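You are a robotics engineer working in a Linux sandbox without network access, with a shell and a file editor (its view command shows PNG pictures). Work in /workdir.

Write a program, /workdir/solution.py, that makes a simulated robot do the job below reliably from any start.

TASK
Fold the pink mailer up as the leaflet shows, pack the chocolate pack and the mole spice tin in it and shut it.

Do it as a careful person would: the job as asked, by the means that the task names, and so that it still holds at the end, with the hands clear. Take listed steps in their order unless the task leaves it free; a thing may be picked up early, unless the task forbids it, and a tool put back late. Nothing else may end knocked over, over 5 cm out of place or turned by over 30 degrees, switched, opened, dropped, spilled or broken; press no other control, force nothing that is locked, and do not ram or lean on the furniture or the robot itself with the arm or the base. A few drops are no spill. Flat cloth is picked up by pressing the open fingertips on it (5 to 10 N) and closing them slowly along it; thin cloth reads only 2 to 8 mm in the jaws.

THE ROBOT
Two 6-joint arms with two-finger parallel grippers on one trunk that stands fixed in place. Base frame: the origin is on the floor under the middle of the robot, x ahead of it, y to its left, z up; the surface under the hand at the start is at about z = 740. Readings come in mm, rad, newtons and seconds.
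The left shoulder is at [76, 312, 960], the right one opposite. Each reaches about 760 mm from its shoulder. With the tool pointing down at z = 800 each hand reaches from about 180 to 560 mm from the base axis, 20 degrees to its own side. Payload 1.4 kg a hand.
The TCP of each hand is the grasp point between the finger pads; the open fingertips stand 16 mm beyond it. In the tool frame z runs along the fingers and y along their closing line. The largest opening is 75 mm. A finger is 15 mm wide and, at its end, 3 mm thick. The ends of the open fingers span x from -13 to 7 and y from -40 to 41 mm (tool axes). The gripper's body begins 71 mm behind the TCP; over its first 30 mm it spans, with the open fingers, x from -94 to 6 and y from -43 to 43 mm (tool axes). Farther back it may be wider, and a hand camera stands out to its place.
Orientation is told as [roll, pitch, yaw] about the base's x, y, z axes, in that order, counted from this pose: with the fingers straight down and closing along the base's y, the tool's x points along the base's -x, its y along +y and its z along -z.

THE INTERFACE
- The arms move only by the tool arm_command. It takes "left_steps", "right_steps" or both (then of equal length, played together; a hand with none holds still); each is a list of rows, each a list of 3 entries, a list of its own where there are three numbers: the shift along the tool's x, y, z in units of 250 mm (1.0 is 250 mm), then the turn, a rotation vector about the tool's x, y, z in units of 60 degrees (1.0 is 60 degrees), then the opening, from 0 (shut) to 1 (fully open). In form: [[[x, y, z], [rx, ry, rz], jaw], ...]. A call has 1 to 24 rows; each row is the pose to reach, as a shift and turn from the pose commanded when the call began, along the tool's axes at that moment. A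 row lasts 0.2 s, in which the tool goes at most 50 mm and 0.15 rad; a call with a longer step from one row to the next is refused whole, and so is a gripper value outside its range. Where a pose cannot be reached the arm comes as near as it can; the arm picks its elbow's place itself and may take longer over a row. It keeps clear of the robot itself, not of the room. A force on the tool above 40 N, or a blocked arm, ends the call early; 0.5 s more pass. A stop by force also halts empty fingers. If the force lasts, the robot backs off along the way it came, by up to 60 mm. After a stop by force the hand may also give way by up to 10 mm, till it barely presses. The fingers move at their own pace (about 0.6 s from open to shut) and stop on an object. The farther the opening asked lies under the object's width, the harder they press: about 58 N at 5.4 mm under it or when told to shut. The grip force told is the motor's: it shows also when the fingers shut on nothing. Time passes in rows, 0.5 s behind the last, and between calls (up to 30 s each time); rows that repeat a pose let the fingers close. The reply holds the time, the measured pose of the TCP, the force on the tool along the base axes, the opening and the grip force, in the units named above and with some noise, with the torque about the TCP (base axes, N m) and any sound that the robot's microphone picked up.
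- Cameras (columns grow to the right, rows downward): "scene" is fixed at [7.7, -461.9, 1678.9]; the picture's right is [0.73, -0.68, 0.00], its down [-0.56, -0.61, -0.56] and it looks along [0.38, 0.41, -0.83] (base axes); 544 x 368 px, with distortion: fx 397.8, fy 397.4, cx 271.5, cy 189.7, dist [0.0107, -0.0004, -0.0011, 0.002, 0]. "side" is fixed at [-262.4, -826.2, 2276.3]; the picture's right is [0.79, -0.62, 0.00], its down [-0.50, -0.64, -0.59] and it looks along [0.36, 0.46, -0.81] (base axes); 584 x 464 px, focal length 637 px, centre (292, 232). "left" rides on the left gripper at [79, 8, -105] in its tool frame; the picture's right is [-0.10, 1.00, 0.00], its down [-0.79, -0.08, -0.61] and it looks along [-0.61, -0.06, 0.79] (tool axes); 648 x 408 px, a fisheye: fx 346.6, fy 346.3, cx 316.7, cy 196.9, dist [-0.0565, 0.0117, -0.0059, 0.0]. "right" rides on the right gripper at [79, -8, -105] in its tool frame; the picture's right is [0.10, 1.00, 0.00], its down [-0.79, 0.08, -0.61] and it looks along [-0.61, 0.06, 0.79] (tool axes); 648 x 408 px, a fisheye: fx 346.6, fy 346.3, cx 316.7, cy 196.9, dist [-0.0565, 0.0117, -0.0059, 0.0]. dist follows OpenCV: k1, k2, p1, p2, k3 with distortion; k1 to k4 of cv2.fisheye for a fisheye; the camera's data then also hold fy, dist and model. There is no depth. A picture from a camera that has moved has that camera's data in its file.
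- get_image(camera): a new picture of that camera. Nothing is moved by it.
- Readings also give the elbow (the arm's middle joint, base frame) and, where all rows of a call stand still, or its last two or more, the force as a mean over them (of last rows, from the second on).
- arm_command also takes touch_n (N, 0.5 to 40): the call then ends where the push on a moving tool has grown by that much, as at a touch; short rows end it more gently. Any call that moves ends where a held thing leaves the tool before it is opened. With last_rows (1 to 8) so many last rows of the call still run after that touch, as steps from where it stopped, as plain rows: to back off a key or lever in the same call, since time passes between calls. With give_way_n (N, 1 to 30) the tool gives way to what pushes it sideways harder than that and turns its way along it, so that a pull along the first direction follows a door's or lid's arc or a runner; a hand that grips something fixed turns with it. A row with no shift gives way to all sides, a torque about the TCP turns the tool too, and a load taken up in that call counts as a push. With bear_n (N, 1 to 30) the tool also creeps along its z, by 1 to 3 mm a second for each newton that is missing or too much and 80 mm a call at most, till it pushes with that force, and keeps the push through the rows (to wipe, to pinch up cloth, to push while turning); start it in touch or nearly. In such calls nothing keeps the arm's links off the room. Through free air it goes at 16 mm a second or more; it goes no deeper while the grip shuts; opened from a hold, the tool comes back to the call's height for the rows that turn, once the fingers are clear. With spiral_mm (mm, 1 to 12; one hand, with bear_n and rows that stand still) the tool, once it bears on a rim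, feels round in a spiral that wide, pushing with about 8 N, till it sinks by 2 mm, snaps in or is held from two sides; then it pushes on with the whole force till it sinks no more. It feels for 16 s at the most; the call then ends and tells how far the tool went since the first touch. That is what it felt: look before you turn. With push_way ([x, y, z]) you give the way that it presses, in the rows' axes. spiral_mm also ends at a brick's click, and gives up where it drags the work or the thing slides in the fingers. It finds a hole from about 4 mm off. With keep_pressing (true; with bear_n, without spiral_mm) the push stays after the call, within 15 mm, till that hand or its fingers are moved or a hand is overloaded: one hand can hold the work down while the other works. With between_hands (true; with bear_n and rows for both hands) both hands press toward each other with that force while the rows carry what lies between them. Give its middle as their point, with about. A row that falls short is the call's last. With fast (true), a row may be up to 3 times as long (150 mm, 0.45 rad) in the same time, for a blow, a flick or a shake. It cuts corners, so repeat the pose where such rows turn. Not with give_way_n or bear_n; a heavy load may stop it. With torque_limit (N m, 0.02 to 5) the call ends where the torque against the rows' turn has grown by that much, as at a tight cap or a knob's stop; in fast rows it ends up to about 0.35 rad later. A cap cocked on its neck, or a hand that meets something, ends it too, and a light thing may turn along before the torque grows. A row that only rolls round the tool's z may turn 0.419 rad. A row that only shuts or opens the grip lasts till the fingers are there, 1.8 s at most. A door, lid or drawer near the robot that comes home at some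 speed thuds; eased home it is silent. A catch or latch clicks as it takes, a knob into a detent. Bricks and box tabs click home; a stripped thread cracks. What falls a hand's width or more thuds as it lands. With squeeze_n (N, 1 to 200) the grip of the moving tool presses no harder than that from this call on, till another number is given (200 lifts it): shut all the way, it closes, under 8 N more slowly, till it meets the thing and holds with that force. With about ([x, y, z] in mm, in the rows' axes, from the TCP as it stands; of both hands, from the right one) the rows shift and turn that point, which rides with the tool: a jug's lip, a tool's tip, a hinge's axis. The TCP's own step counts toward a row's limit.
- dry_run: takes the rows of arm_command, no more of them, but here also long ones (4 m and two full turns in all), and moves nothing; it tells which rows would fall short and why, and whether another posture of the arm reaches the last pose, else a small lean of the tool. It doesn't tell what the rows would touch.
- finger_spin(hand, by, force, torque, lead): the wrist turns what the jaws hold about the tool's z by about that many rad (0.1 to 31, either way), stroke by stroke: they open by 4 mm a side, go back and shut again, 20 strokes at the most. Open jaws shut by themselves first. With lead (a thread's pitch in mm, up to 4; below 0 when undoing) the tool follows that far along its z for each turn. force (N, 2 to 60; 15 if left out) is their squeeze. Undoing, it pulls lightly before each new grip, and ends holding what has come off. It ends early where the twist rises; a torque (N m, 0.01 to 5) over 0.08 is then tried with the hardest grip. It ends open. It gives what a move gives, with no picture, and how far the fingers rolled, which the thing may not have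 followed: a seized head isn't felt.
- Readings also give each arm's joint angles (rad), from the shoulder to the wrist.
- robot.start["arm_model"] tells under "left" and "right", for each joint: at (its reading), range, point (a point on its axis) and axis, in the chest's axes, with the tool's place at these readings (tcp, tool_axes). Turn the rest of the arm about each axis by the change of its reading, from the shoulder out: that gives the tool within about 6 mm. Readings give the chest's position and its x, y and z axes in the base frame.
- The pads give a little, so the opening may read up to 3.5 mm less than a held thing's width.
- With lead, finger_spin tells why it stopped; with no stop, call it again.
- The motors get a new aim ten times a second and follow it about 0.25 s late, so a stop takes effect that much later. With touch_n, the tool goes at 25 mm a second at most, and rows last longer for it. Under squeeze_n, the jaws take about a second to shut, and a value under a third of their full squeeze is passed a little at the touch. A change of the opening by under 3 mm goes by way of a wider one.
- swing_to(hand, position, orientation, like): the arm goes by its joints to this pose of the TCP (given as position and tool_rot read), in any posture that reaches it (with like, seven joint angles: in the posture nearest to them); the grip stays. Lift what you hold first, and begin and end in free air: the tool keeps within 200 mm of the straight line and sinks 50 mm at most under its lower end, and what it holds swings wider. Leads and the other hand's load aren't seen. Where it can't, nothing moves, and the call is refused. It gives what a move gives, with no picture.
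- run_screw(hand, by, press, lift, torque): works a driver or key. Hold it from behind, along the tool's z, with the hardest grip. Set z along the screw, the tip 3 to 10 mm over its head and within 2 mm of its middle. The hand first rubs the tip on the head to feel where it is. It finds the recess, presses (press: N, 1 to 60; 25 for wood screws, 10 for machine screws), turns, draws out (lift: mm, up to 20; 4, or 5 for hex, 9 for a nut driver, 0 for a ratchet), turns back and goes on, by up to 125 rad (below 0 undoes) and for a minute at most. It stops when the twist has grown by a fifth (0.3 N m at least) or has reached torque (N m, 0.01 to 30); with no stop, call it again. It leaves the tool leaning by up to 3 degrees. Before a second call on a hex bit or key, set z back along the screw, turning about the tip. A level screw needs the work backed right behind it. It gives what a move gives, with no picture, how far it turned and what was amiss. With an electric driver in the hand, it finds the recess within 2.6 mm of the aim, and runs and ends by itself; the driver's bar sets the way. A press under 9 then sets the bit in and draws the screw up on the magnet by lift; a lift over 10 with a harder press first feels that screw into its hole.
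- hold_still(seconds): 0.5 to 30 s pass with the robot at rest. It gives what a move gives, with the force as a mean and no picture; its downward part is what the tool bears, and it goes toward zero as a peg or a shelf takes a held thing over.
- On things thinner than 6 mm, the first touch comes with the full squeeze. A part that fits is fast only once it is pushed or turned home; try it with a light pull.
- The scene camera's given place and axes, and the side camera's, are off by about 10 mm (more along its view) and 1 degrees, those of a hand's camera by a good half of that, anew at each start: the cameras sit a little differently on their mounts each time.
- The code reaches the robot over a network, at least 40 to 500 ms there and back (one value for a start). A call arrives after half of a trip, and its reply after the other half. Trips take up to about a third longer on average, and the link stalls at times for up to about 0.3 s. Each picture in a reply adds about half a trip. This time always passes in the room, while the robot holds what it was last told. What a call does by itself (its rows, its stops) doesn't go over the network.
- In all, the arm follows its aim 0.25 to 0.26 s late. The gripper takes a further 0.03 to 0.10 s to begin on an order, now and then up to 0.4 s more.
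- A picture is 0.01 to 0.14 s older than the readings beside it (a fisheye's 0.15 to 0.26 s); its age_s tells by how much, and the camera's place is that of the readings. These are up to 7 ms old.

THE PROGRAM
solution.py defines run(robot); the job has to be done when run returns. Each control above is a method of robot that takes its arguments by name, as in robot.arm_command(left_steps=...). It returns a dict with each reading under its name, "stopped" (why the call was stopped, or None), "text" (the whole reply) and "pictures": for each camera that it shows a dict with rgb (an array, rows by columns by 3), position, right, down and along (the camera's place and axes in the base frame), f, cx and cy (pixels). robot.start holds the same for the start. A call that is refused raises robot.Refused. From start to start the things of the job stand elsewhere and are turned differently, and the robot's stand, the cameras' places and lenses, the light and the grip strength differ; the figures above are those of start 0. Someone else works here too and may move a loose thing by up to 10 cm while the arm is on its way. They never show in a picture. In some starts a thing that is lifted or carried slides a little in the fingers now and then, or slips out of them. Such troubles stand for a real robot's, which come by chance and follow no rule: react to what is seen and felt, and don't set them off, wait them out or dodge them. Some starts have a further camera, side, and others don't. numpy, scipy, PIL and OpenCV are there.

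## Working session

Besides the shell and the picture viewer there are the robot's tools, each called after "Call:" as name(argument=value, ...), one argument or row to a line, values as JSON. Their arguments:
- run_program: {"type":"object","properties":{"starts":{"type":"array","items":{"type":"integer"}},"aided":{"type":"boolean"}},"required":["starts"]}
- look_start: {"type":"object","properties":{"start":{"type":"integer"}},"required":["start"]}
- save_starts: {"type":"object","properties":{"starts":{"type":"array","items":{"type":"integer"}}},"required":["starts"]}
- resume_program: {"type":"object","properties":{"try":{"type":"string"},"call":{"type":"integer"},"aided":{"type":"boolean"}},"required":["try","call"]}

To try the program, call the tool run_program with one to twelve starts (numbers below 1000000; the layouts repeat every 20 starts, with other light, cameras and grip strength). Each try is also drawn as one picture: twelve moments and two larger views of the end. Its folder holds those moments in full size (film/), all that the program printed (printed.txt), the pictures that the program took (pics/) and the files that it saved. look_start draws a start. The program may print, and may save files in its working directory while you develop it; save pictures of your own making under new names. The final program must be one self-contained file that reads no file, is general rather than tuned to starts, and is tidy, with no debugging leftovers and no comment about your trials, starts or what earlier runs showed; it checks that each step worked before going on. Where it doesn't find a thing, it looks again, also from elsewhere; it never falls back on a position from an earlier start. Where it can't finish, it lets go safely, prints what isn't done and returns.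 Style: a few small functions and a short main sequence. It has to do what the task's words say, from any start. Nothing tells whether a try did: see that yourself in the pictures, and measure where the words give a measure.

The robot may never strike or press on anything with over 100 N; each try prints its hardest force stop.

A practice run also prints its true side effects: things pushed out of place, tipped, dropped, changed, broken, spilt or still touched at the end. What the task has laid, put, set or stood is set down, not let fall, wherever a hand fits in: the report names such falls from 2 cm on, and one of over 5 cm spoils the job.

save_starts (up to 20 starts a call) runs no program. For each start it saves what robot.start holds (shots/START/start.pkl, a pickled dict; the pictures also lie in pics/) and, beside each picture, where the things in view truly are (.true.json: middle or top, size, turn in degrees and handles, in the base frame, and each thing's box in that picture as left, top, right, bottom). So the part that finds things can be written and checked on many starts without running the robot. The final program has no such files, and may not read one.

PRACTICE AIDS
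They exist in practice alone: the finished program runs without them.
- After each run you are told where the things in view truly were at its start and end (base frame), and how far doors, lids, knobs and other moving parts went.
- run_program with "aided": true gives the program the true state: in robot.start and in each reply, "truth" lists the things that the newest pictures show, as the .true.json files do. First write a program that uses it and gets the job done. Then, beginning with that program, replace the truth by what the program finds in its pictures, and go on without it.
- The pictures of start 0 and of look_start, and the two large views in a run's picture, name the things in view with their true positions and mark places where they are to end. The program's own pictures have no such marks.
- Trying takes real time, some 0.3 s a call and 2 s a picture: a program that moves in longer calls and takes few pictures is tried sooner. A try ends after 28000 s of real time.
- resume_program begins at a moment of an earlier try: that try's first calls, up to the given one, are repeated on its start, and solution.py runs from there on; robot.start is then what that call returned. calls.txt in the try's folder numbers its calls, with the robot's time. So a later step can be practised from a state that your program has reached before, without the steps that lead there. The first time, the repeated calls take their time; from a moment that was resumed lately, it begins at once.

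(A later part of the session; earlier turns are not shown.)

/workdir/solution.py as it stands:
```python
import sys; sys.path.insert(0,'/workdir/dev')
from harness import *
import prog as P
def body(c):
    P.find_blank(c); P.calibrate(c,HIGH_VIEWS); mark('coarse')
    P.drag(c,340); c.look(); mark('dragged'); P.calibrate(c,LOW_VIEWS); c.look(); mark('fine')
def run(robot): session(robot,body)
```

```bash
cd /workdir; cat dev/harness.py dev/offline.py dev/mock2.py last.sh; cat dev/bot4.py
```

```text
"""dev wrapper round prog.py: logs every call with the truth, keeps pictures and states"""
import sys,pickle,time,traceback,os
sys.path.insert(0,'/workdir')
import numpy as np, prog
from prog import *
F=lambda v,n=0:','.join(f'{x+1e-9:.{n}f}' for x in v).replace('-0,','0,')
NAMES={'front':'front wall','back':'back wall','lid':'lid','flap':'tuck flap'}
for s_ in ('left','right'):
    for a_,b_ in (('front ear','front ear'),('back ear','back ear'),('wing','lid wing'),('outer','outer wall'),('rim','wall top'),('inner','inner wall')): NAMES[s_+' '+a_]=s_+' '+b_
SHORT={n:(''.join(w[0] for w in t.split()).upper() if ' ' in t else t) for n,t in NAMES.items()}
class Log:
    def __init__(s): s.out=open('out.txt','w'); s.truth={}; s.shown={}; s.calls=0; s.pics=[]; s.t0=time.time(); s.cpu0=time.process_time(); s.t=0; s.gauge=None; s.cell=None; s.cheat=False
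    def say(s,*a): print(*a,file=s.out,flush=True)
    def note(s,r):
        s.seen={t['name'].replace('pink mailer ',''):t for t in r.get('truth',[])}; s.truth.update(s.seen); s.t=r.get('t',s.t)
    def true_place(s):
        m=s.truth.get('pink mailer')
        if m is None: return None
        P=on_table((*m['centre'][:2],m['yaw']+90))
        if s.gauge is not None: P=s.gauge@P
        return vec(P[0,3],P[1,3],np.degrees(np.arctan2(P[1,0],P[0,0])))
    def true_angles(s): return {n:s.truth[t]['now'] for n,t in NAMES.items() if t in s.truth}
    def changes(s):
        now={SHORT[n]:f'{a:.0f}'.replace('-0','0') for n,a in s.true_angles().items()}
        if s.true_place() is not None and s.cell is not None:
            P=inv(on_table(s.cell.box.place))@on_table(s.true_place()); now['box']=F([P[0,3],P[1,3],np.degrees(np.arctan2(P[1,0],P[0,0]))])+(f"/t{s.truth['pink mailer']['tilt']}" if s.truth['pink mailer']['tilt'] else '')
        for k,n in (('choc','chocolate pack'),('tin','mole spice tin')):
            if n in s.truth: now[k]=F(s.truth[n]['centre'])
        o=' '.join(f'{k}={v}' for k,v in now.items() if s.shown.get(k,'0')!=v); s.shown.update(now); return o
    def where(s):
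        st=[f.name for f in traceback.extract_stack() if f.filename.endswith('prog.py') and f.name not in('call','play','go','<lambda>','<listcomp>','<genexpr>','run','ensure')]
        return '>'.join(st[-2:])
    def mark(s,name):
        c=s.cell; robot,pics=c.robot,c.pictures; c.robot=None; c.pictures=[]; c.reply={k:v for k,v in c.reply.items() if k!='pictures'}
        pickle.dump(dict(cell=c,calls=s.calls,truth=s.truth,gauge=s.gauge),open(f'{s.calls}.state','wb')); c.robot=robot; c.pictures=pics
        s.say(f'MARK {name} call={s.calls} t={s.t:.0f} real={time.time()-s.t0:.0f} cpu={time.process_time()-s.cpu0:.0f}')
log=None
def wrap(owner,name):
    def deco(f):
        old=getattr(owner,name); setattr(owner,name,lambda *a,**k:f(old,*a,**k))
    return deco
@wrap(Cell,'call')
def _(old,c,control,**kw):
    try: r=old(c,control,**kw)
    except Setback as e: log.calls+=1; log.say('REFUSED',control,str(e)[:300]); raise
    log.calls+=1; log.note(r); log.cell=c
    extra=[l[:170] for l in r['text'].split('\n') if not l.startswith(('t:','left_','right_','chest','left joints','right joints','stops so far','taken'))]
    if extra: log.say('  EXTRA',extra)
    if control=='get_image':
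        d={k:v for k,v in r['pictures'][kw['camera']].items() if k!='rgb'}; d['png']=cv2.imencode('.png',r['pictures'][kw['camera']]['rgb'])[1]
        log.pics.append(dict(cam=kw['camera'],data=d,reply={k:v for k,v in c.reply.items() if k!='pictures'},where=log.where(),call=log.calls,place=log.true_place(),angles=log.true_angles(),box=c.box.state.copy(),
            items={n:log.truth.get(n) for n in('chocolate pack','mole spice tin')},cal={h.name:(h.arm.errors.copy(),h.arm.mount.copy()) for h in c.hands}))
    if control=='hold_still': log.say(' dwell',log.changes())
    return r
@wrap(Cell,'play')
def _(old,c,**kw):
    act=[h for h in c.hands if h.rows]; w=log.where()
    try: old(c,**kw)
    finally:
        o=[]
        for h in act:
            a=h.aim(); p,R=h.local(h.joints(),h.opening()); f=np.array(c.reply[h.name+'_wrist_force'])@h.box_frame()[:3,:3]
            o.append(f"{h.name[0]} {F(p,1)} e {F(a.p+h.bias-p)} r{norm(turn_of(a.R.T@R)):.0f} F {F(f)} j{h.opening():.0f}"+(f" b {F(h.bias)}" if h.bias.any() else ''))
        for h in c.hands:
            f=norm(c.reply[h.name+'_wrist_force'])
            if h not in act and f>30: o.append(f'({h.name[0]} F{f:.0f})')
        log.say(f'{log.calls} {w}:',' | '.join(o),log.changes())
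@wrap(prog,'refine')
def _(old,pictures,box,spread,*a,**k):
    r=old(pictures,box,spread,*a,**k); log.quality=r[2]; log.fit=r[0]
    if not np.any(spread): log.say(f'  sight {pictures[0].hand.name[0]} q={r[2]:.2f} box {F(box.place)} cam {F(shift_between(pictures[0].pose,r[1][0]),1)}')
    return r
@wrap(Cell,'measure')
def _(old,c,*a,**k):
    t=time.process_time(); ok=old(c,*a,**k); b=log.fit; T=log.true_angles(); tp=log.true_place()
    log.say(f'  SEE q={log.quality:.2f} cpu={time.process_time()-t:.1f} at {F(b.place,1)}',f'err {F(b.place-tp,1)}' if tp is not None else '',' '.join(f'{SHORT[n]}={b[n]:.0f}'+(f'({b[n]-T[n]:+.0f})' if n in T and abs(b[n]-T[n])>=1.5 else '') for n in NAMES if abs(b[n])>2 or abs(T.get(n,0))>2))
    if log.cheat and tp is not None and (not ok or np.abs(b.place-tp).max()>3 or max(abs(b[n]-T[n]) for n in T)>6):
        c.box=Box(np.r_[tp,b.state[3:]]).folded(T); log.say('  CHEAT'); return True
    return ok
@wrap(prog,'calibrate')
def _(old,c,views):
    old(c,views); m=fit_arms(c); log.gauge=None; tp=log.true_place()
    log.say('  CAL miss',F(m,1),'place',F(c.box.place,1),'true',tp)
    for h in c.hands: log.say('  ',h.name,F(h.arm.errors,1),'mount',F(shift_between(h.arm.told_mount,h.arm.mount),1))
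    if tp is not None: log.gauge=on_table(c.box.place)@inv(on_table(tp))
def session(robot,body,state=None,cheat=False):
    global log
    log=Log(); log.cheat=cheat; log.note(robot.start)
    try:
        if state:
            st=pickle.load(open('/workdir/runs/'+state+'.state','rb')); c=st['cell']; c.robot=robot; log.calls=st['calls']; log.truth={**st['truth'],**log.truth}; log.gauge=st['gauge']
        else:
            pickle.dump({k:(v if k!='pictures' else {n:{a:b for a,b in p.items() if a!='rgb'} for n,p in v.items()}) for k,v in robot.start.items()},open('start.pkl','wb')); c=Cell(robot)
        log.cell=c; body(c)
    except Exception as e:
        log.say('END',repr(e),[f'{f.name}:{f.lineno}' for f in traceback.extract_tb(e.__traceback__)][1:])
    log.say(f'FIN t={log.t:.0f} real={time.time()-log.t0:.0f} cpu={time.process_time()-log.cpu0:.0f} clock={time.strftime("%H:%M:%S")}')
    pickle.dump(log.pics,open('pics.pkl','wb'))
def mark(name): log.mark(name)
"""rebuilds Picture objects from a run's pics.pkl"""
import sys,pickle,glob; sys.path.insert(0,'/workdir'); sys.path.insert(0,'/workdir/dev')
from prog import *
from PIL import Image
np.set_printoptions(precision=1,suppress=True,linewidth=170)
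class Dummy:
    class Refused(Exception): pass
    def __init__(s,start): s.start=start
def cell_for(run):
    n=int(run.split('start')[1]); d=glob.glob(f'/workdir/runs/*_start{n}/start.pkl')
    return Cell(Dummy(pickle.load(open(sorted(d)[-1],'rb'))))
def load(run):
    run=glob.glob(f'/workdir/runs/{run}*')[0]; return cell_for(run),pickle.load(open(run+'/pics.pkl','rb'))
def picture(c,e,cal=None):
    c.reply=e['reply']
    for h in c.hands: h.arm.errors,h.arm.mount=(cal or e['cal'])[h.name]
    return Picture(getattr(c,e['cam']),{**e['data'],'rgb':cv2.imdecode(e['data']['png'],1)})
def overlay(p,box,camera=None,reach=3):
    camera=p.pose if camera is None else camera; im=np.clip(p.rgb,0,255).astype(np.uint8).copy(); pts,_,half=box.seen_from(camera); lab=p.render(pts,half)[0]
    e=cv2.morphologyEx(lab,cv2.MORPH_GRADIENT,np.ones((2,2)))>0; im[e]=(im[e]*.4+vec(0,150,150)).astype(np.uint8)
    for x,y in p.match(box,camera,reach)[2]: cv2.circle(im,(int(x+.5),int(y+.5)),1,(0,0,255),-1)
    return im
def grey(a): return np.repeat(np.clip(a*255,0,255).astype(np.uint8)[...,None],3,2)
def sheet(ims,cols=3,scale=.66,out='/tmp/m.png'):
    ims=[cv2.resize(i,None,fx=scale,fy=scale,interpolation=cv2.INTER_AREA) for i in ims]; ims+=[ims[0]*0]*(-len(ims)%cols)
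    Image.fromarray(np.vstack([np.hstack(ims[i:i+cols]) for i in range(0,len(ims),cols)])).save(out)
"""kinematic stand-in for prog.py: reach, row length, body limit, clearance and swept area"""
import sys,pickle,os,traceback; sys.path.insert(0,'/workdir'); sys.path.insert(0,'/workdir/dev')
import prog
from prog import *
from scipy.spatial import ConvexHull
from functools import lru_cache
np.set_printoptions(precision=1,suppress=True,linewidth=170)
def bx(x0,x1,y0,y1,z0,z1): return [(x,y,z) for x in (x0,x1) for y in (y0,y1) for z in (z0,z1)]
@lru_cache(None)
def parts(j):
    sec=lambda z,x0,t,s:[(x,s*(j/2+y),z) for x in (x0,7) for y in (0,t)]
    P={}
    for s,n in ((1,'+'),(-1,'-')):
        P['tip'+n]=sec(17,-8,2.5,s)+sec(-13,-22,6.3,s); P['fing'+n]=sec(-13,-22,6.3,s)+sec(-53,-62,23,s)+sec(-69,-66,23,s)
    P['rack']=bx(-66,6,-43,43,-71,-58); P['rail']=bx(-94,6,-43,43,-101,-71); P['motor']=bx(-76,-12,-32,32,-200,-101)
    P['cam']=bx(62,100,-26,26,-125,-90); P['stalk']=bx(0,80,-8,8,-125,-105)
    o={}
    for k,v in P.items():
        v=np.array(v,float); w=np.random.default_rng(0).dirichlet(np.ones(len(v))*.12,120)@v; o[k]=(v,ConvexHull(v).equations,np.r_[v,w])
    return o
FILL={}
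for n,p in PANELS.items():
    lo,hi=p.corners.min(0),p.corners.max(0); g=[(x,y,1.5) for x in np.arange(lo[0],hi[0],6) for y in np.arange(lo[1],hi[1],6) if p.holds((x,y))]
    FILL[n]=np.r_[p.points,p.points+3.5*p.ways*(np.arange(len(p.points))%1==0)[:,None]*0,g]
class Mock:
    class Refused(Exception): pass
    def __init__(s,start=0):
        s.start=pickle.load(open(f'/workdir/shots/{start}/start.pkl','rb')); s.last={k:v for k,v in s.start.items() if k!='pictures'}; s.last.update(text='',stopped=None)
        s.arm={h:Arm(s.start,h) for h in('left','right')}; s.cmd={h:read_pose(s.start,h) for h in s.arm}; s.q={h:s.arm[h].home for h in s.arm}; s.rows=0; s.calls=0; s.pics=0; s.cell=None; s.bad={}; s.low=[]
    def put(s,h,P,j):
        s.cmd[h]=P; s.q[h]=q=s.arm[h].solve(P,s.q[h]); qq=np.zeros(7); qq[JOINTS]=np.radians(q)
        s.last.update({h+'_position':P[:3,3].tolist(),h+'_tool_rot':Rotation.from_matrix(P[:3,:3]@FINGERS_DOWN).as_euler('xyz').tolist(),h+'_joint angles':qq.tolist(),h+'_opening':j})
    def arm_command(s,squeeze_n=None,touch_n=None,**kw):
        for h in s.arm:
            P0=s.cmd[h]
            for d,r,j in kw.get(h+'_steps',[]):
                P=P0@shifted(np.r_[np.array(d)*250,np.array(r)*60]); e=shift_between(s.cmd[h],P)
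                if norm(e[:3])>50 or norm(e[3:])>8.59: raise s.Refused('row too long')
                s.put(h,P,j*75)
        s.rows+=max(len(v) for v in kw.values())+3.5; s.calls+=1
        return dict(s.last)
    def swing_to(s,**k): return dict(s.last)
    def hold_still(s,seconds): s.rows+=seconds*5; return dict(s.last)
    def flag(s,w,k,v): s.bad.setdefault(w,{}); s.bad[w][k]=min(v,s.bad[w].get(k,1e9))
    def check(s,c):
        w='>'.join([f.name for f in traceback.extract_stack() if f.filename.endswith('prog.py') and f.name not in('play','go','<lambda>')][:3])
        fr=c.box.frames(); B=on_table(c.box.place); pts={n:carried(B@fr[n],FILL[n]) for n in PANELS}; N=max(len(h.rows) for h in c.hands)
        for i in range(N):
            T={}
            for h in c.hands:
                r=h.rows[i] if i<len(h.rows) else h.last; T[h]=(h.arm.true_pose(r.q),parts(int(r.jaw/3)*3),r)
            for h,(P,pp,r) in T.items():
                if i>=len(h.rows): continue
                m=np.minimum(r.q-h.arm.limits[0],h.arm.limits[1]-r.q); n=h.name[0]
                if m.min()<4: s.flag(w,f'{n}J{m.argmin()+1}',m.min())
                I=inv(P); Po,po,_=T[h.other]; other=carried(I@Po,np.concatenate([v[2] for v in po.values()])); loc={k:carried(I,v) for k,v in pts.items()}
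                for k,(v,E,cloud) in pp.items():
                    W=carried(P,cloud); s.low.append(W[W[:,2]<TABLE+25,:2]); sd=lambda X:(X@E[:,:3].T+E[:,3]).max(1).min()
                    if W[:,2].min()-TABLE<2 and k[:3]!='tip': s.flag(w,f'{n}{k}/table',W[:,2].min()-TABLE)
                    b=np.maximum(W[:,0]-170,W[:,2]-845).min()
                    if b<5: s.flag(w,f'{n}{k}/body',b)
                    far=(W[:,0]-(W[:,2]-TABLE)*.5).max()
                    if far>615: s.flag(w,f'{n}{k}/leaflet',625-far)
                    if sd(other)<8: s.flag(w,f'{n}{k}/other',sd(other))
                    if k[:3]=='tip': continue
                    for pn,X in loc.items():
                        if sd(X)<4: s.flag(w,f'{n}{k}/{pn}',sd(X)-1.5)
    def report(s,tag=''):
        print(f'== {tag} t={s.rows/5:.0f} calls={s.calls}')
        for w,d in s.bad.items(): print('  ',w,' '.join(f'{k}:{v:.0f}' for k,v in sorted(d.items(),key=lambda kv:kv[1])[:9]))
        s.bad={}
def make(start=0):
    m=Mock(start); c=Cell(m); old=Cell.play
    def play(**k): m.check(c); old(c,**k)
    c.play=play
    def measure(hands,hopes,*a):
        if hopes: c.box=c.box.folded(hopes[0])
        return True
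    c.measure=measure; c.picture=lambda h:None
    return m,c
#!/bin/bash
# prints the newest run's log; with a number, makes a montage of its last pictures
cd /workdir; d=$(ls -d runs/* | tail -1); echo $d; cat $d/out.txt; rm -f /tmp/m.png
if [ -n "$1" ]; then f=$(ls $d/pics/*.png 2>/dev/null | tail -$1); [ -z "$f" ] && f=$(ls $d/film/*.png | tail -1); python3 mont.py /tmp/m.png ${2:-2} ${3:-1} $f; fi
from cal import *
import pickle,os,traceback
H=('left','right'); SIDE={'left':1,'right':-1}; OTHER={'left':'right','right':'left'}
TIP=np.array([3.,0,17])
def A(*a): return np.array(a,float)
def Rz(d): return rotm([0,0,1],np.radians(d))
def Ry(d): return rotm([0,1,0],np.radians(d))
def Rx(d): return rotm([1,0,0],np.radians(d))
def cs(d): return np.cos(np.radians(d)),np.sin(np.radians(d))
def ori(yaw=0,tilt=0,head=0): return Rz(head)@Ry(-tilt)@Rz(yaw-head)@D
STIFF=A(200,300,400,30,20,10)
M=np.diag([1.,-1,1])
class Hand:
    """one hand, steered in the box frame; for the right hand the frame is mirrored, so both use the same numbers"""
    def __init__(s,b,name):
        s.b=b; s.name=name; s.T=b.T[name]; s.M=M if name=='right' else np.eye(3); s.finger=0; s.bias=np.zeros(3); s.f=np.zeros(3); s.dq=np.zeros(6); s.dq0=np.zeros(6)
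        s.cmd=s.read(); s.jaw=min(75,b.last[name+'_opening']); s.goal=s.T.true(s.q())
    @property
    def other(s): return s.b.R if s is s.b.L else s.b.L
    def read(s): return np.array(s.b.last[s.name+'_position']),Rof(s.b.last[s.name+'_tool_rot'])
    def q(s): return s.T.K.ik(*s.read(),np.array(s.b.last[s.name+'_joint angles'])[IDX])[0]
    def point(s,jaw): return s.M@(TIP+[0,s.finger*jaw/2,0])
    def local(s,p,R,jaw): return s.M@s.b.Rb.T@(p+R@s.point(jaw)-s.b.cb),s.M@s.b.Rb.T@R@s.M
    def world(s,p,R,jaw):
        Rw=s.b.Rb@s.M@R@s.M; return s.b.cb+s.b.Rb@s.M@p-Rw@s.point(jaw),Rw
    def opening(s): return s.b.last[s.name+'_opening']
    def pose(s): return s.local(*s.T.true(s.q()),min(75,max(0,s.opening())))
    def at(s): return s.pose()[0]
    def aim(s):
        p,R=s.local(*s.goal,s.jaw); return p-s.bias,R,s.jaw,s.f
    def force(s): return s.M@s.b.Rb.T@np.array(s.b.last[s.name+'_wrist_force'])
    def bend(s,q,jaw,f):
        """how far the joints' aims have to lead for the finger to push with f"""
        p,R,J=s.T.K.jac(q); J=(J[:3]+np.cross(J[3:].T,R@s.point(jaw)).T)/1000
        return J.T@(s.b.Rb@s.M@f)/STIFF
    def line(s,pts,step=35,rstep=.12):
        out=[];a=s.aim()
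        for t in pts:
            t=t if isinstance(t,tuple) and (t[0] is None or np.ndim(t[0])) else (t,)
            t=[a[i] if i>=len(t) or t[i] is None else t[i] for i in range(4)]; t[0]=np.array(t[0],float); t[3]=np.array(t[3],float)
            rv=Rot.from_matrix(a[1].T@t[1]).as_rotvec(); ang=np.linalg.norm(rv); d=np.linalg.norm(t[0]-a[0]); df=np.linalg.norm(t[3]-a[3])
            n=int(max(d/step,ang/rstep+df/14,df/5,(d+60*ang+2.5*df+abs(s.finger*(t[2]-a[2]))/2)/45))+1
            out+=[(a[0]+(t[0]-a[0])*k/n,a[1]@Rot.from_rotvec(rv*k/n).as_matrix(),a[2]+(t[2]-a[2])*k/n,a[3]+(t[3]-a[3])*k/n) for k in range(1,n+1)]; a=t
        return out
    def via(s,pts,step=35,rstep=.12,**kw): return s.b.play({s:s.line(pts,step,rstep)},**kw)
    def go(s,p,R=None,j=None,f=None,step=35,rstep=.12,**kw): return s.via([(p,R,j,f)],step,rstep,**kw)
    def settle(s,p,tol=(1.5,1.5,.4),n=4,step=3):
        p=np.array(p,float); s.go(p,step=step)
        for _ in range(n):
            e=p-s.at(); e*=np.abs(e)>tol
            if not e.any(): break
            s.bias=s.bias+np.clip(e,-4,4); s.go(p,step=step)
    def trim(s,gain=.7,most=A(12,12,9,3,3,1.5)):
        """leans the joints' aims against whatever keeps them from their goal"""
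        q=s.q(); s.dq=np.clip(s.dq+gain*(s.T.read(*s.goal,q)[2]-q),-most/STIFF,most/STIFF)
    def relax(s): s.dq=np.zeros(6)
    def show(s,tag=''):
        f=lambda v,n=1:','.join(f'{x:.{n}f}' for x in v); p=s.at()
        s.b.say(tag,s.name[0],f(p),'e',f(s.aim()[0]+s.bias-p,0),'r%.0f'%np.degrees(Rot.from_matrix(s.aim()[1].T@s.pose()[1]).magnitude()),'F',f(s.force(),0),'j%.0f'%s.opening(),s.b.angles())
class Bot:
    def __init__(s,robot,T):
        s.r=robot; s.last=robot.start; s.log=[]; s.T=T; s.truth={}; s.calls=0; s.shown={}
        s.Rb=np.eye(3); s.cb=np.zeros(3); s.note(s.last); s.calls=0
        s.L,s.R=Hand(s,'left'),Hand(s,'right'); s.out=open('out.txt','w')
    def say(s,*a): print(*a,file=s.out,flush=True)
    def note(s,r):
        s.calls+=1
        if 'left_position' in r: s.last=r
        s.seen={t['name'].replace('pink mailer ',''):t for t in r.get('truth',[])}; s.truth.update(s.seen)
    def frame(s,x,y,yaw): s.cb=A(x,y,740); s.Rb=Rz(yaw)
    def true_frame(s):
        m=s.truth['pink mailer']; s.frame(*m['centre'][:2],m['yaw']+90); s.say('frame',m['centre'],m['yaw']+90)
    def play(s,paths,**kw):
        n=max(len(v) for v in paths.values()); W={}
        for h,v in paths.items():
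            q=h.q(); W[h]=[]
            for i,(p,R,j,f) in enumerate(v+[v[-1]]*(n-len(v))):
                pw,Rw=h.world(p+h.bias,R,j); pr,Rr,q,ok=h.T.read(pw,Rw,q)
                if not ok or h.T.K.margin(q).min()<0: raise RuntimeError(f'unreachable {h.name} {p} {rpy_of(R)} {q}')
                pr,Rr=h.T.K.fk(q+h.bend(q,j,f)+h.dq0+(h.dq-h.dq0)*min(1,(i+1)/min(n,3)))
                W[h].append((pr,Rr,j,pw,Rw,f))
            h.dq0=h.dq.copy()
        i=0; tries=0
        while i<n:
            a={h.name+'_steps':[[list(h.cmd[1].T@(p-h.cmd[0])/250),list(Rot.from_matrix(h.cmd[1].T@R).as_rotvec()/(np.pi/3)),float(np.clip(j/75,0,1))] for p,R,j,*_ in v[i:i+24]] for h,v in W.items()}
            r=s.r.arm_command(**a,**kw); s.note(r)
            for h,v in W.items():
                w=v[i:i+24][-1]; h.cmd=w[:2]; h.jaw=w[2]; h.goal=w[3:5]; h.f=w[5]
            extra=[l for l in r['text'].split('\n') if not l.startswith(('t:','left_','right_','chest','left joints','right joints','stops so far'))]
            if extra: s.say('  EXTRA',[x[:150] for x in extra])
            if 'out of reach' in r['text']: raise RuntimeError('out of reach')
            if r['stopped']:
                for h in paths: h.cmd=h.read()
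                if 'left the tool' in r['text'] and tries<6:
                    tries+=1; i+=int(r['text'].split('stopped in row ')[1].split()[0])-1; continue
                for h in paths: h.goal=h.T.true(h.q()); h.f=np.zeros(3)
                raise RuntimeError('stopped')
            i+=24
        return True
    def both(s,l,r,step=35,rstep=.12,**kw): return s.play({s.L:s.L.line(l,step,rstep),s.R:s.R.line(r,step,rstep)},**kw)
    def pic(s,cam):
        r=s.r.get_image(camera=cam); s.note(r); s.log.append((cam,r,{k:v for k,v in s.last.items() if k!='pictures'}))
        return r['pictures'][cam]
    def angles(s):
        short=lambda n:''.join(w[0] for w in n.split()).upper() if ' ' in n else n
        m=s.seen.get('pink mailer'); now={short(n):f"{t['now']:.0f}".replace('-0','0') for n,t in sorted(s.seen.items()) if 'now' in t}
        if m: now['box']="%.0f,%.0f,%.0f"%tuple(s.Rb.T@(A(*m['centre'])-s.cb)+.01)+f"/{m['yaw']+90:.0f}/t{m['tilt']}"
        o=' '.join(f'{k}={v}' for k,v in now.items() if s.shown.get(k,'0')!=v); s.shown.update(now); return o
    def mark(s,name):
        pickle.dump(dict(calls=s.calls,cb=s.cb,Rb=s.Rb,T=s.T,truth=s.truth,hands=[(h.cmd,h.jaw,h.goal,h.finger,h.bias,h.f,h.dq) for h in (s.L,s.R)]),open(name+'.state','wb')); s.say('MARK',name,s.calls)
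def session(robot,body,state=None,cal='/workdir/dev/cal0.pkl'):
    b=Bot(robot,pickle.load(open(cal,'rb'))); b.frame(318.3,10,-1.8)
    if state:
        st=pickle.load(open('/workdir/runs/'+state+'.state','rb')); b.calls=st['calls']; b.cb=st['cb']; b.Rb=st['Rb']; b.truth={**st['truth'],**b.truth}
        for h,v in zip((b.L,b.R),st['hands']): h.cmd,h.jaw,h.goal,h.finger,h.bias,h.f,h.dq=(*v,np.zeros(6))[:7]; h.dq0=h.dq.copy()
    try: body(b)
    except Exception as e:
        b.say(repr(e),[f'{f.name}:{f.lineno}' for f in traceback.extract_tb(e.__traceback__)][1:])
    pickle.dump(b.log,open('log.pkl','wb'))
```

```bash
cd /workdir; for r in 028 031 033 037 038 040 047 050 055 058 060 062 065; do echo "#### $r"; tail -n +3 runs/${r}_start0/solution.py; done
```

```text
#### 028
def body(b):
    L,R=b.L,b.R
    press(R,0,5,ori(-90,20,-90),25); R.show('hold')
    Rs=ori(0,60,-90)
    L.go(A(80,150,70),Rs,75)
    scoop(L,A(82,85,1.5),47,Rs,42)
    L.via([A(85,135,30),A(85,146,20)],step=6); L.show('off'); b.mark('ear')
    Rs=Rz(10)@ori(0,68,-90); d=Rz(10)@-V; p=A(94,72,3.2)
    L.via([(p-70*d+5*Z,Rs,75)],step=6); L.settle(p-67*d+.3*Z,tol=(2,2,.5)); L.show('low'); L.via([p-23*d],step=8); L.go(p,step=4); L.show('in')
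    c=Crease((51.5,75,1.5),U,Z,11)
    swing(L,c,42,2,0,5,25,step=4); swing(L,c,42,2,0,25,40,step=4); swing(L,c,42,2,0,40,55,step=4); R.show(); b.pic('left')
    swing(L,c,42,2,25,55,15)
    L.via([(L.aim()[0]-75*d+15*Z,None,None,O),A(100,160,40)],step=20); L.show('out')
    L.finger=0; L.go(A(125,160,40),Rz(10)@ori(0,66,-90),0)
    lift(R,30); press(R,0,143,ori(0,38,-90),22); R.show('hold'); b.mark('back1')
    L.via([A(120,150,24),A(137,62,18)],step=20); L.show('under'); b.pic('left')
    c=Crease((51.5,62,1.5),U,Z,11)
    for a0,a1 in ((16,50),(50,80),(80,110),(110,125),(125,135)): swing(L,c,88,7,25,a0,a1)
    b.pic('scene')
    swing(L,c,88,7,90,135,72,step=12); L.show('off'); b.pic('left')
def run(robot): session(robot,body,'017_start0/flat')
#### 031
def body(b):
    L,R=b.L,b.R
    Rs=Rz(10)@ori(0,68,-90); d=Rz(10)@-V; p=A(94,72,3.2)
    L.via([(p-70*d+5*Z,Rs,75)],step=6); L.settle(p-67*d+.3*Z,tol=(2,2,.5)); L.via([p-23*d],step=8); L.go(p,step=4); L.show('in')
    c=Crease((51.5,75,1.5),U,Z,13)
    swing(L,c,42,2,0,5,62,step=4)
    swing(L,c,42,2,28,62,18)
    L.via([(L.aim()[0]-75*d+15*Z,None,None,O),A(100,160,40),A(100,160,80)],step=20); L.show('out')
    p=R.aim()[0]; R.via([(p,None,None,-8*Z),(p+[62,-2,0],None,None,A(5,0,-8))],step=8); R.show('drag')
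    lift(R,30); b.true_frame(); b.mark('back0')
    L.finger=0; L.go(A(115,160,50),Rz(10)@ori(0,70,-90),0)
    press(R,-22,-10,ori(-90,51,0),20,top=30); R.show('hold'); b.mark('back1')
    L.via([A(115,150,22),A(128,66,18)],step=20); L.show('under'); b.pic('left')
    c=Crease((51.5,66,1.5),U,Z,12)
    for a0,a1 in ((16,50),(50,80),(80,110),(110,125),(125,138)): swing(L,c,79,6,27,a0,a1,radial=.5)
    R.show(); b.pic('scene')
    swing(L,c,79,6,90,138,72,step=12); L.show('off'); b.pic('left'); b.mark('back2')
def run(robot): session(robot,body,'028_start0/ear')
#### 033
def rod(hd,ln): return Rz(hd+90)@ori(0,ln,-90)
def body(b):
    L,R=b.L,b.R
    L.finger=0; L.go(A(128,160,50),rod(-78,70),0)
    press(R,-22,-10,ori(-90,51,0),24,top=30); R.show('hold'); b.mark('back1')
    L.via([A(135,150,19),A(149,68,19)],step=20); L.show('under'); b.pic('left')
    c=Crease((51.5,68,1.5),U,Z,12)
    a0=14
    for a1,r,hd,ln in ((45,100,-85,72),(75,97,-95,72),(100,92,-99,70),(125,88,-100,68),(145,85,-100,66)):
        swing(L,c,r,6,24,a0,a1,rod(hd,ln),radial=.3); a0=a1
    R.show(); b.pic('scene')
    swing(L,c,88,6,90,145,72,rod(-95,70),step=12); L.show('off'); b.pic('left'); b.mark('back2')
def run(robot): session(robot,body,'031_start0/back0')
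#### 037
def body(b):
    L,R=b.L,b.R
    c=Crease((51.5,68,1.5),U,Z,12)
    swing(L,c,85,6,72,72,144,rod(-100,66),radial=.3,step=10); dwell(b,6); L.show('top')
    swing(L,c,88,6,130,144,66,rod(-95,70),step=12)
    L.via([(A(110,160,110),rod(-80,70),0,O),A(60,220,110)]); lift(R,40); R.via([(A(-20,110,70),ori(-90,30,-90))]); truth_frame(b)
    drag(b,435,0,0); truth_frame(b); b.mark('back3')
    press(R,18,-10,ori(-90,35,-90),25,top=50); R.show('hold')
    scoop(L,A(-78,85,1.5),47,Rz(-8)@ori(0,60,-90),42)
    L.via([(A(-78,150,30),None,None,O)],step=10); L.show('ear'); b.mark('fear')
    Rs=rod(-62,66); p=A(-97,72,3.2)
    L.via([(p+75*V+8*Z,Rs,75)],step=10); L.settle(p+70*V+.3*Z,tol=(2,2,.5)); L.via([p+25*V],step=8); L.go(p,step=4); L.show('in')
    c=Crease((-51.5,72,1.5),-U,Z,12)
    swing(L,c,46,2,0,4,35,step=4,radial=.3)
    swing(L,c,50,3,0,35,65,step=6,radial=.5); b.pic('scene'); b.mark('f65')
def run(robot): session(robot,body,'033_start0/back2')
#### 038
def body(b):
    L,R=b.L,b.R
    Rs=rod(-62,66); p=A(-99,70,3.2)
    L.via([(p+75*V+8*Z,Rs,75)],step=10); L.settle(p+70*V+.3*Z,tol=(2,2,.5)); L.via([p+25*V],step=8); L.go(p,step=4); L.show('in')
    c=Crease((-51.5,70,1.5),-U,Z,13); a0=4
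    for a1,r,off,rad,Rr,j in ((25,48,2,.3,None,75),(50,50,3,.6,None,75),(75,50,5,.6,rod(-60,64),55),(100,50,7,.4,rod(-58,58),35),(125,50,6,.2,rod(-56,52),20),(148,50,4,0,rod(-55,50),10)):
        swing(L,c,r,off,0,a0,a1,Rr,step=5,radial=rad,chunk=3,jaw=j); a0=a1
    R.show(); b.say(L.dq*STIFF); dwell(b,5); b.pic('left')
    L.relax(); swing(L,c,50,8,150,148,70,rod(-60,60),step=10); dwell(b,1); L.show('off'); b.mark('front')
def run(robot): session(robot,body,'037_start0/fear')
#### 040
def body(b):
    L,R=b.L,b.R
    c=Crease((51.5,68,1.5),U,Z,12)
    L.via([(A(60,200,110),rod(-85,70),0,O),A(110,170,100),c.point(55,90,6)])
    swing(L,c,90,6,72,55,98,rod(-98,70),radial=.3,step=8); dwell(b,2); swing(L,c,90,6,130,98,60,rod(-90,70),step=12); L.show('nudged')
    L.via([(A(110,170,100),rod(-85,70),0,O),A(40,230,90)])
    lift(R,20); press(R,0,25,ori(-90,25,-90),20,top=20)
    fold_ear(L,-1,153); L.go(A(30,190,50),rod(-85,55)); fold_ear(L,1,157); L.go(A(-10,230,60)); b.mark('lears')
    scoop_side(L); b.pic('left'); dwell(b,2)
    L.via([L.aim()[0]+45*V-15*Z,A(-25,240,50)]); L.show('off'); b.mark('lscoop')
def run(robot): session(robot,body,'039_start0/lears')
#### 047
def body(b):
    L,R=b.L,b.R
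    truth_frame(b)
    c=Crease((51.5,68,1.5),U,Z,12)
    swing(L,c,85,6,72,72,130,rod(-100,66),radial=.3,step=10,chunk=3)
    R.via([(None,None,None,O),R.aim()[0]+[0,0,10],A(-12,130,12),A(0,200,20),A(0,230,60)],step=25); L.show('alone')
    swing(L,c,82,6,72,130,160,rod(-98,62),radial=0,step=5,chunk=2,share=0); L.go(None); L.trim(); L.go(None); dwell(b,5); L.show('top')
    L.relax(); swing(L,c,88,6,170,160,75,rod(-95,70),step=12,share=0)
    L.via([(A(100,160,110),rod(-80,70),0,O),A(60,220,110)]); L.show('off'); R.via([(A(-20,200,70),ori(-90,30,-90))]); truth_frame(b); b.mark('back')
    drag(b,435,0,1); truth_frame(b); b.mark('back3')
    press(R,18,-10,Ry(-6)@ori(-90,35,-90),25,top=50); R.show('hold')
    front_wall(b); lift(R,30); dwell(b,1); L.show('free'); truth_frame(b); b.mark('front')
def run(robot): session(robot,body,'033_start0/back2')
#### 050
def roll2(h,u=-15,fwd=25):
    b_=h.b; o=h.other; p0,Ro,jo,fo=o.aim()
    Rl=lambda ln:Ry(-fwd)@ori(0,ln,-90)
    h.finger=0; start=chain(6,16,34,6)+u*U
    h.via([(start+55*V+10*Z,Rl(62),0,O),start],step=15); h.show('under')
    trailing(h,Rl(66),V)
    keys=[(chain(35,35,34,4)[1:],56,0,(-3,1)),(chain(60,48,34,3)[1:],48,0,(-4,-1)),(chain(72,62,34,3)[1:],46,66,(-3,-3)),((60,80),44,None,(-2,-4)),((54,70),40,None,(0,-5)),((54,62),38,None,(0,-7)),
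          ((55,52),30,None,(3,-9)),((60,42),20,None,(4,-9)),((66,34),12,None,(6,-9)),((72,29),5,None,(7,-9)),((77,26),0,None,(7,-9))]
    for (v,z),ln,j,f in keys:
        pts=h.line([(A(u,v,z),Rl(ln),(91-v)/cs(ln)[0] if j is None else j,A(0,*f))],step=9,rstep=.08)
        for i in range(0,len(pts),3):
            f=pts[i:i+3][-1][3]*(z>70)
            b_.play({h:pts[i:i+3],o:[(p0,Ro,jo,fo*Z-.8*f*[1,-1,0])]}); h.trim()
        h.show('%.0f,%.0f'%(v,z))
def body(b):
    L,R=b.L,b.R
    truth_frame(b); p,Ro,j,f=R.aim()
    roll2(L); b.mark('rolled'); b.pic('left'); b.pic('right')
def run(robot): session(robot,body,'049_start0/nudged')
#### 055
def body(b):
    L,R=b.L,b.R
    roll3(R); b.mark('rside')
    L.via([(None,None,None,O),L.aim()[0]+8*Z,A(-25,50,80),A(-30,200,110)]); R.go(A(-30,200,110)); truth_frame(b); b.mark('tray')
def run(robot): session(robot,body,'054_start0/rscoop')
#### 058
def body(b):
    L,R=b.L,b.R
    grab_lid(R); fold_wing(L); drop_lid(R); b.mark('lwing'); truth_frame(b)
    grab_lid(L); fold_wing(R); drop_lid(L); b.mark('wings')
def run(robot): session(robot,body,'055_start0/tray')
#### 060
def body(b):
    L,R=b.L,b.R
    truth_frame(b); back_up(R); prefold(L); b.mark('prefold'); tuck(L); R.show(); b.mark('tucked'); b.pic('left')
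def run(robot): session(robot,body,'058_start0/wings')
#### 062
def body(b):
    L,R=b.L,b.R
    R.via([A(85,0,50),(A(85,140,90),rod(-85,60))]); truth_frame(b); hold_rim(R); b.mark('rim'); tuck(L); R.show(); b.mark('tucked'); b.pic('left')
def run(robot): session(robot,body,'060_start0/prefold')
#### 065
def body(b):
    L,R=b.L,b.R
    tuck(L); b.mark('tucked'); shut(L); lift(R,110); dwell(b,5); R.show('free'); b.mark('shut'); b.pic('right')
def run(robot): session(robot,body,'062_start0/rim')
```

```bash
cd /workdir; for r in 039 042 048 049 051 053 054; do echo "#### $r"; sed -n '/^def body/,$p' runs/${r}_start0/solution.py; done; echo; cat runs/054_start0/out.txt | cut -c1-150 | head -70
```

```text
#### 039
def body(b):
    L,R=b.L,b.R
    L.via([(A(-90,160,60),None,0,O)]); lift(R,30); dwell(b,1); L.show('free'); truth_frame(b)
    press(R,0,0,ori(-90,30,-90),20,top=30); R.show('hold')
    fold_ear(L,-1); b.pic('left')
    L.go(A(30,190,50),rod(-85,55)); fold_ear(L,1); b.pic('left'); b.mark('lears')
def run(robot): session(robot,body,'038_start0/front')
#### 042
def body(b):
    L,R=b.L,b.R
    lift(R,25); press(R,-5,25,Ry(-25)@ori(0,22,-90),20,top=25); R.show('hold'); b.mark('held')
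    roll_side(L); b.pic('left'); b.pic('right'); b.mark('rolled')
def run(robot): session(robot,body,'040_start0/lscoop')
#### 048
def body(b):
    L,R=b.L,b.R
    roll_side(L); b.mark('rolled')
    L.finger=0; L.relax(); Rl=Ry(-14)@ori(0,0,-90)
    L.go(A(-17,84.5,28),Rl,0,O); dwell(b,.6); L.show('shut'); b.say(b.last['left_gripper_force'],b.last['left_opening'])
    b.pic('left')
    L.go(None,None,30,O); dwell(b,1); L.show('open')
    L.go(A(-30,84.5,90)); L.show('up'); b.pic('left'); b.mark('lside')
def run(robot): session(robot,body,'042_start0/held')
#### 049
def body(b):
    L,R=b.L,b.R
    L.go(A(-20,250,100)); nudge_back(L); b.mark('nudged')
    roll_side(L); b.mark('rolled')
    L.finger=0; L.relax(); Rl=Ry(-14)@ori(0,0,-90)
    L.go(A(-17,84.5,28),Rl,0,O); dwell(b,.6); L.show('shut'); b.say(b.last['left_gripper_force'],b.last['left_opening'])
    b.pic('left')
    L.go(None,None,30,O); dwell(b,1); L.show('open')
    L.go(A(-30,84.5,90)); L.show('up'); b.pic('left'); b.mark('lside')
def run(robot): session(robot,body,'042_start0/held')
#### 051
def body(b):
    L,R=b.L,b.R
    truth_frame(b); nudge_front(L); truth_frame(b); b.mark('nudged')
    roll2(L); b.mark('rolled')
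    for v,z,j in ((78.5,23,12),(80,20,10),(80.5,17,8.5),(81,15,7)):
        L.go(A(-15,v,z),None,j,step=2); dwell(b,.5); L.show(j); b.say(b.last['left_gripper_force'],b.last['left_opening'])
    L.finger=0; L.relax(); L.go(None,None,30,O); dwell(b,1); L.show('open')
def run(robot): session(robot,body,'049_start0/nudged')
#### 053
def body(b):
    L,R=b.L,b.R
    L.finger=0; L.relax(); L.show('s'); R.show()
    L.go(A(-16,84,29),None,17,O); L.show(17)
    L.go(A(-16,85,29),None,8.3,step=2); dwell(b,.5); L.show('shut'); b.say(b.last['left_gripper_force'],b.last['left_opening']); R.show()
    for z in (24,18,12):
        L.go(A(-16,85,z),None,None,-18*Z,step=3); L.show(z)
    L.go(L.at(),None,None,O); L.go(None,None,30,O); dwell(b,.5); L.show('open')
    L.go(A(-40,85,85)); L.show('up'); b.mark('hooked')
    Rl=Ry(-20)@ori(0,10,-90)
    L.go(A(-5,83,80),Rl,0); L.go(A(-5,83,69),step=4); L.show('top')
    for f in (6,12,20,28):
        L.go(A(-5,83,68),None,None,-f*Z,step=3); L.show(f)
    L.go(A(-5,83,70),None,None,O); L.go(A(-20,83,90)); L.show('up'); b.mark('pressed')
def run(robot): session(robot,body,'051_start0/rolled')
#### 054
def body(b):
    L,R=b.L,b.R
    R.via([(None,None,None,O),R.aim()[0]+8*Z,A(-25,50,80),A(-30,200,110)]); truth_frame(b)
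    press(L,-5,25,HOLD,20,top=85); L.show('hold')
    fold_ear(R,-1,152); R.via([A(0,190,50)]); fold_ear(R,1,152); b.mark('rears')
    scoop_side(R); R.via([(A(-25,235,50),None,None,O),A(-25,250,100)],step=20); b.mark('rscoop')
    roll3(R); b.mark('rside')
def run(robot): session(robot,body,'053_start0/pressed')

frame [432.0, 6.0, 741.0] -1.0
hold l -7.0,28.3,0.2 e 2,-2,3 r1 F -2,5,23 j0 BW=83 FW=85 LBE=89 LFE=89 LIW=96 LLW=10 LOW=90 LWT=83 lid=-6 RFE=-8 box=0,0,1/-1/t0
ear r -81.4,119.6,16.3 e 1,-1,-1 r1 F 0,1,2 j0 LLW=9
a=53 r=35 r -32.2,113.8,16.1 e -1,1,-1 r0 F -3,3,3 j0 RBE=-4 RFE=50
a=108 r=30 r -22.9,79.4,16.1 e 5,4,-1 r1 F -2,3,2 j0 RFE=109 box=0,-1,1/-1/t0
a=155 r=32 r -34.7,58.9,14.1 e 3,-2,1 r1 F 1,1,-3 j0 RFE=151 box=1,-1,1/-1/t0
top r -34.5,58.6,14.2 e 2,-1,1 r1 F 2,1,-1 j0 RFE=152
a=76 r=35 r -20.7,98.9,12.1 e 1,-2,3 r1 F -0,-1,-1 j0 RFE=89
off r -21.2,143.5,33.3 e 1,-2,2 r1 F -0,-0,-2 j0 
ear r 81.0,120.9,15.7 e -0,-2,-1 r1 F -3,0,2 j0 
a=56 r=35 r 27.8,110.2,14.7 e 3,2,0 r1 F 5,1,-2 j0 RBE=53
a=103 r=33 r 19.2,81.5,17.4 e -1,2,-2 r1 F -0,2,-1 j0 RBE=106
a=154 r=29 r 35.6,61.8,14.8 e -3,-4,0 r1 F -1,2,-0 j0 RBE=166
top r 35.9,62.0,14.8 e -4,-5,0 r1 F -0,1,-2 j0 box=1,-2,1/-1/t0
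a=77 r=33 r 21.9,98.5,13.9 e -2,-2,1 r1 F -2,0,0 j0 RBE=97
off r 20.1,142.2,34.7 e -0,-0,0 r0 F 3,-1,-4 j0 
MARK rears 231
down r -26.4,225.9,3.7 e 1,-2,-0 r0 F 1,2,-0 j75 
poke r -26.2,219.4,2.7 e 1,-7,-1 r1 F 2,11,4 j74 
5 r -26.1,219.7,11.9 e 1,-8,6 r2 F 0,7,-1 j75 RIW=2 ROW=2 RWT=2
15 r -26.6,210.4,44.0 e 2,-9,6 r3 F 1,5,-1 j75 RIW=13 ROW=6 RWT=13
40 r -26.0,146.8,101.7 e 1,-3,2 r1 F 4,1,-2 j75 RIW=15 RWT=47
MARK rscoop 239
under r -16.6,191.0,17.5 e 2,-1,-1 r0 F 2,1,-2 j0 RIW=1 ROW=11 RWT=22 box=2,-2,1/-1/t0
159,74 r -14.0,156.5,76.3 e -1,1,-3 r1 F 3,1,-3 j0 FW=84 RIW=5 ROW=36 RWT=34
113,96 r -15.3,111.2,96.1 e 0,-0,0 r0 F 1,2,-3 j0 RIW=6 ROW=64
85,95 r -15.9,83.5,92.8 e 1,-0,2 r0 F -0,1,3 j66 ROW=82 RWT=36
60,80 r -13.6,61.0,79.2 e -1,-3,1 r1 F 1,3,2 j43 RBE=100 RFE=104 RIW=9 ROW=91 RWT=57
54,70 r -14.3,55.6,67.7 e -1,-3,2 r1 F -3,4,4 j48 RBE=99 RFE=103 RIW=10 RWT=78
54,62 r -14.3,54.8,57.8 e -1,-2,4 r1 F -2,1,3 j47 RBE=98 RFE=96 RIW=22 RWT=85
55,52 r -12.1,56.7,49.9 e -3,-3,2 r1 F 0,2,2 j40 RBE=97 RFE=95 RIW=36 RWT=87
60,43 r -10.9,58.8,44.5 e -4,-0,-1 r1 F 3,-0,-0 j36 RBE=95 RFE=90 RIW=47 ROW=90
67,39 r -11.3,67.9,40.6 e -4,-3,-2 r1 F -1,4,-0 j22 RBE=94 RIW=66 RWT=88 box=2,-2,1/-2/t0
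  EXTRA ['stopped in row 2 (right hand): the held thing left the tool; the commanded pose is now the measured one']
straddle r -12.4,81.1,39.3 e -3,0,-1 r1 F -1,2,2 j23 RBE=89 RFE=89 RIW=70 ROW=89 RWT=86 box=1,-2,1/-2/t0
shut r -12.0,83.0,39.5 e -3,0,-1 r1 F 3,0,2 j14 RBE=94 RFE=94 RIW=94 ROW=91 RWT=76 box=2,-2,1/-2/t0
39.2
  EXTRA ['stopped in row 9 (right hand): the force on the tool passed its limit at 43 N (the readings are from after the stop); the commanded pose is 
RuntimeError('stopped') ['body:9', 'roll3:136', 'via:45', 'play:97']
```

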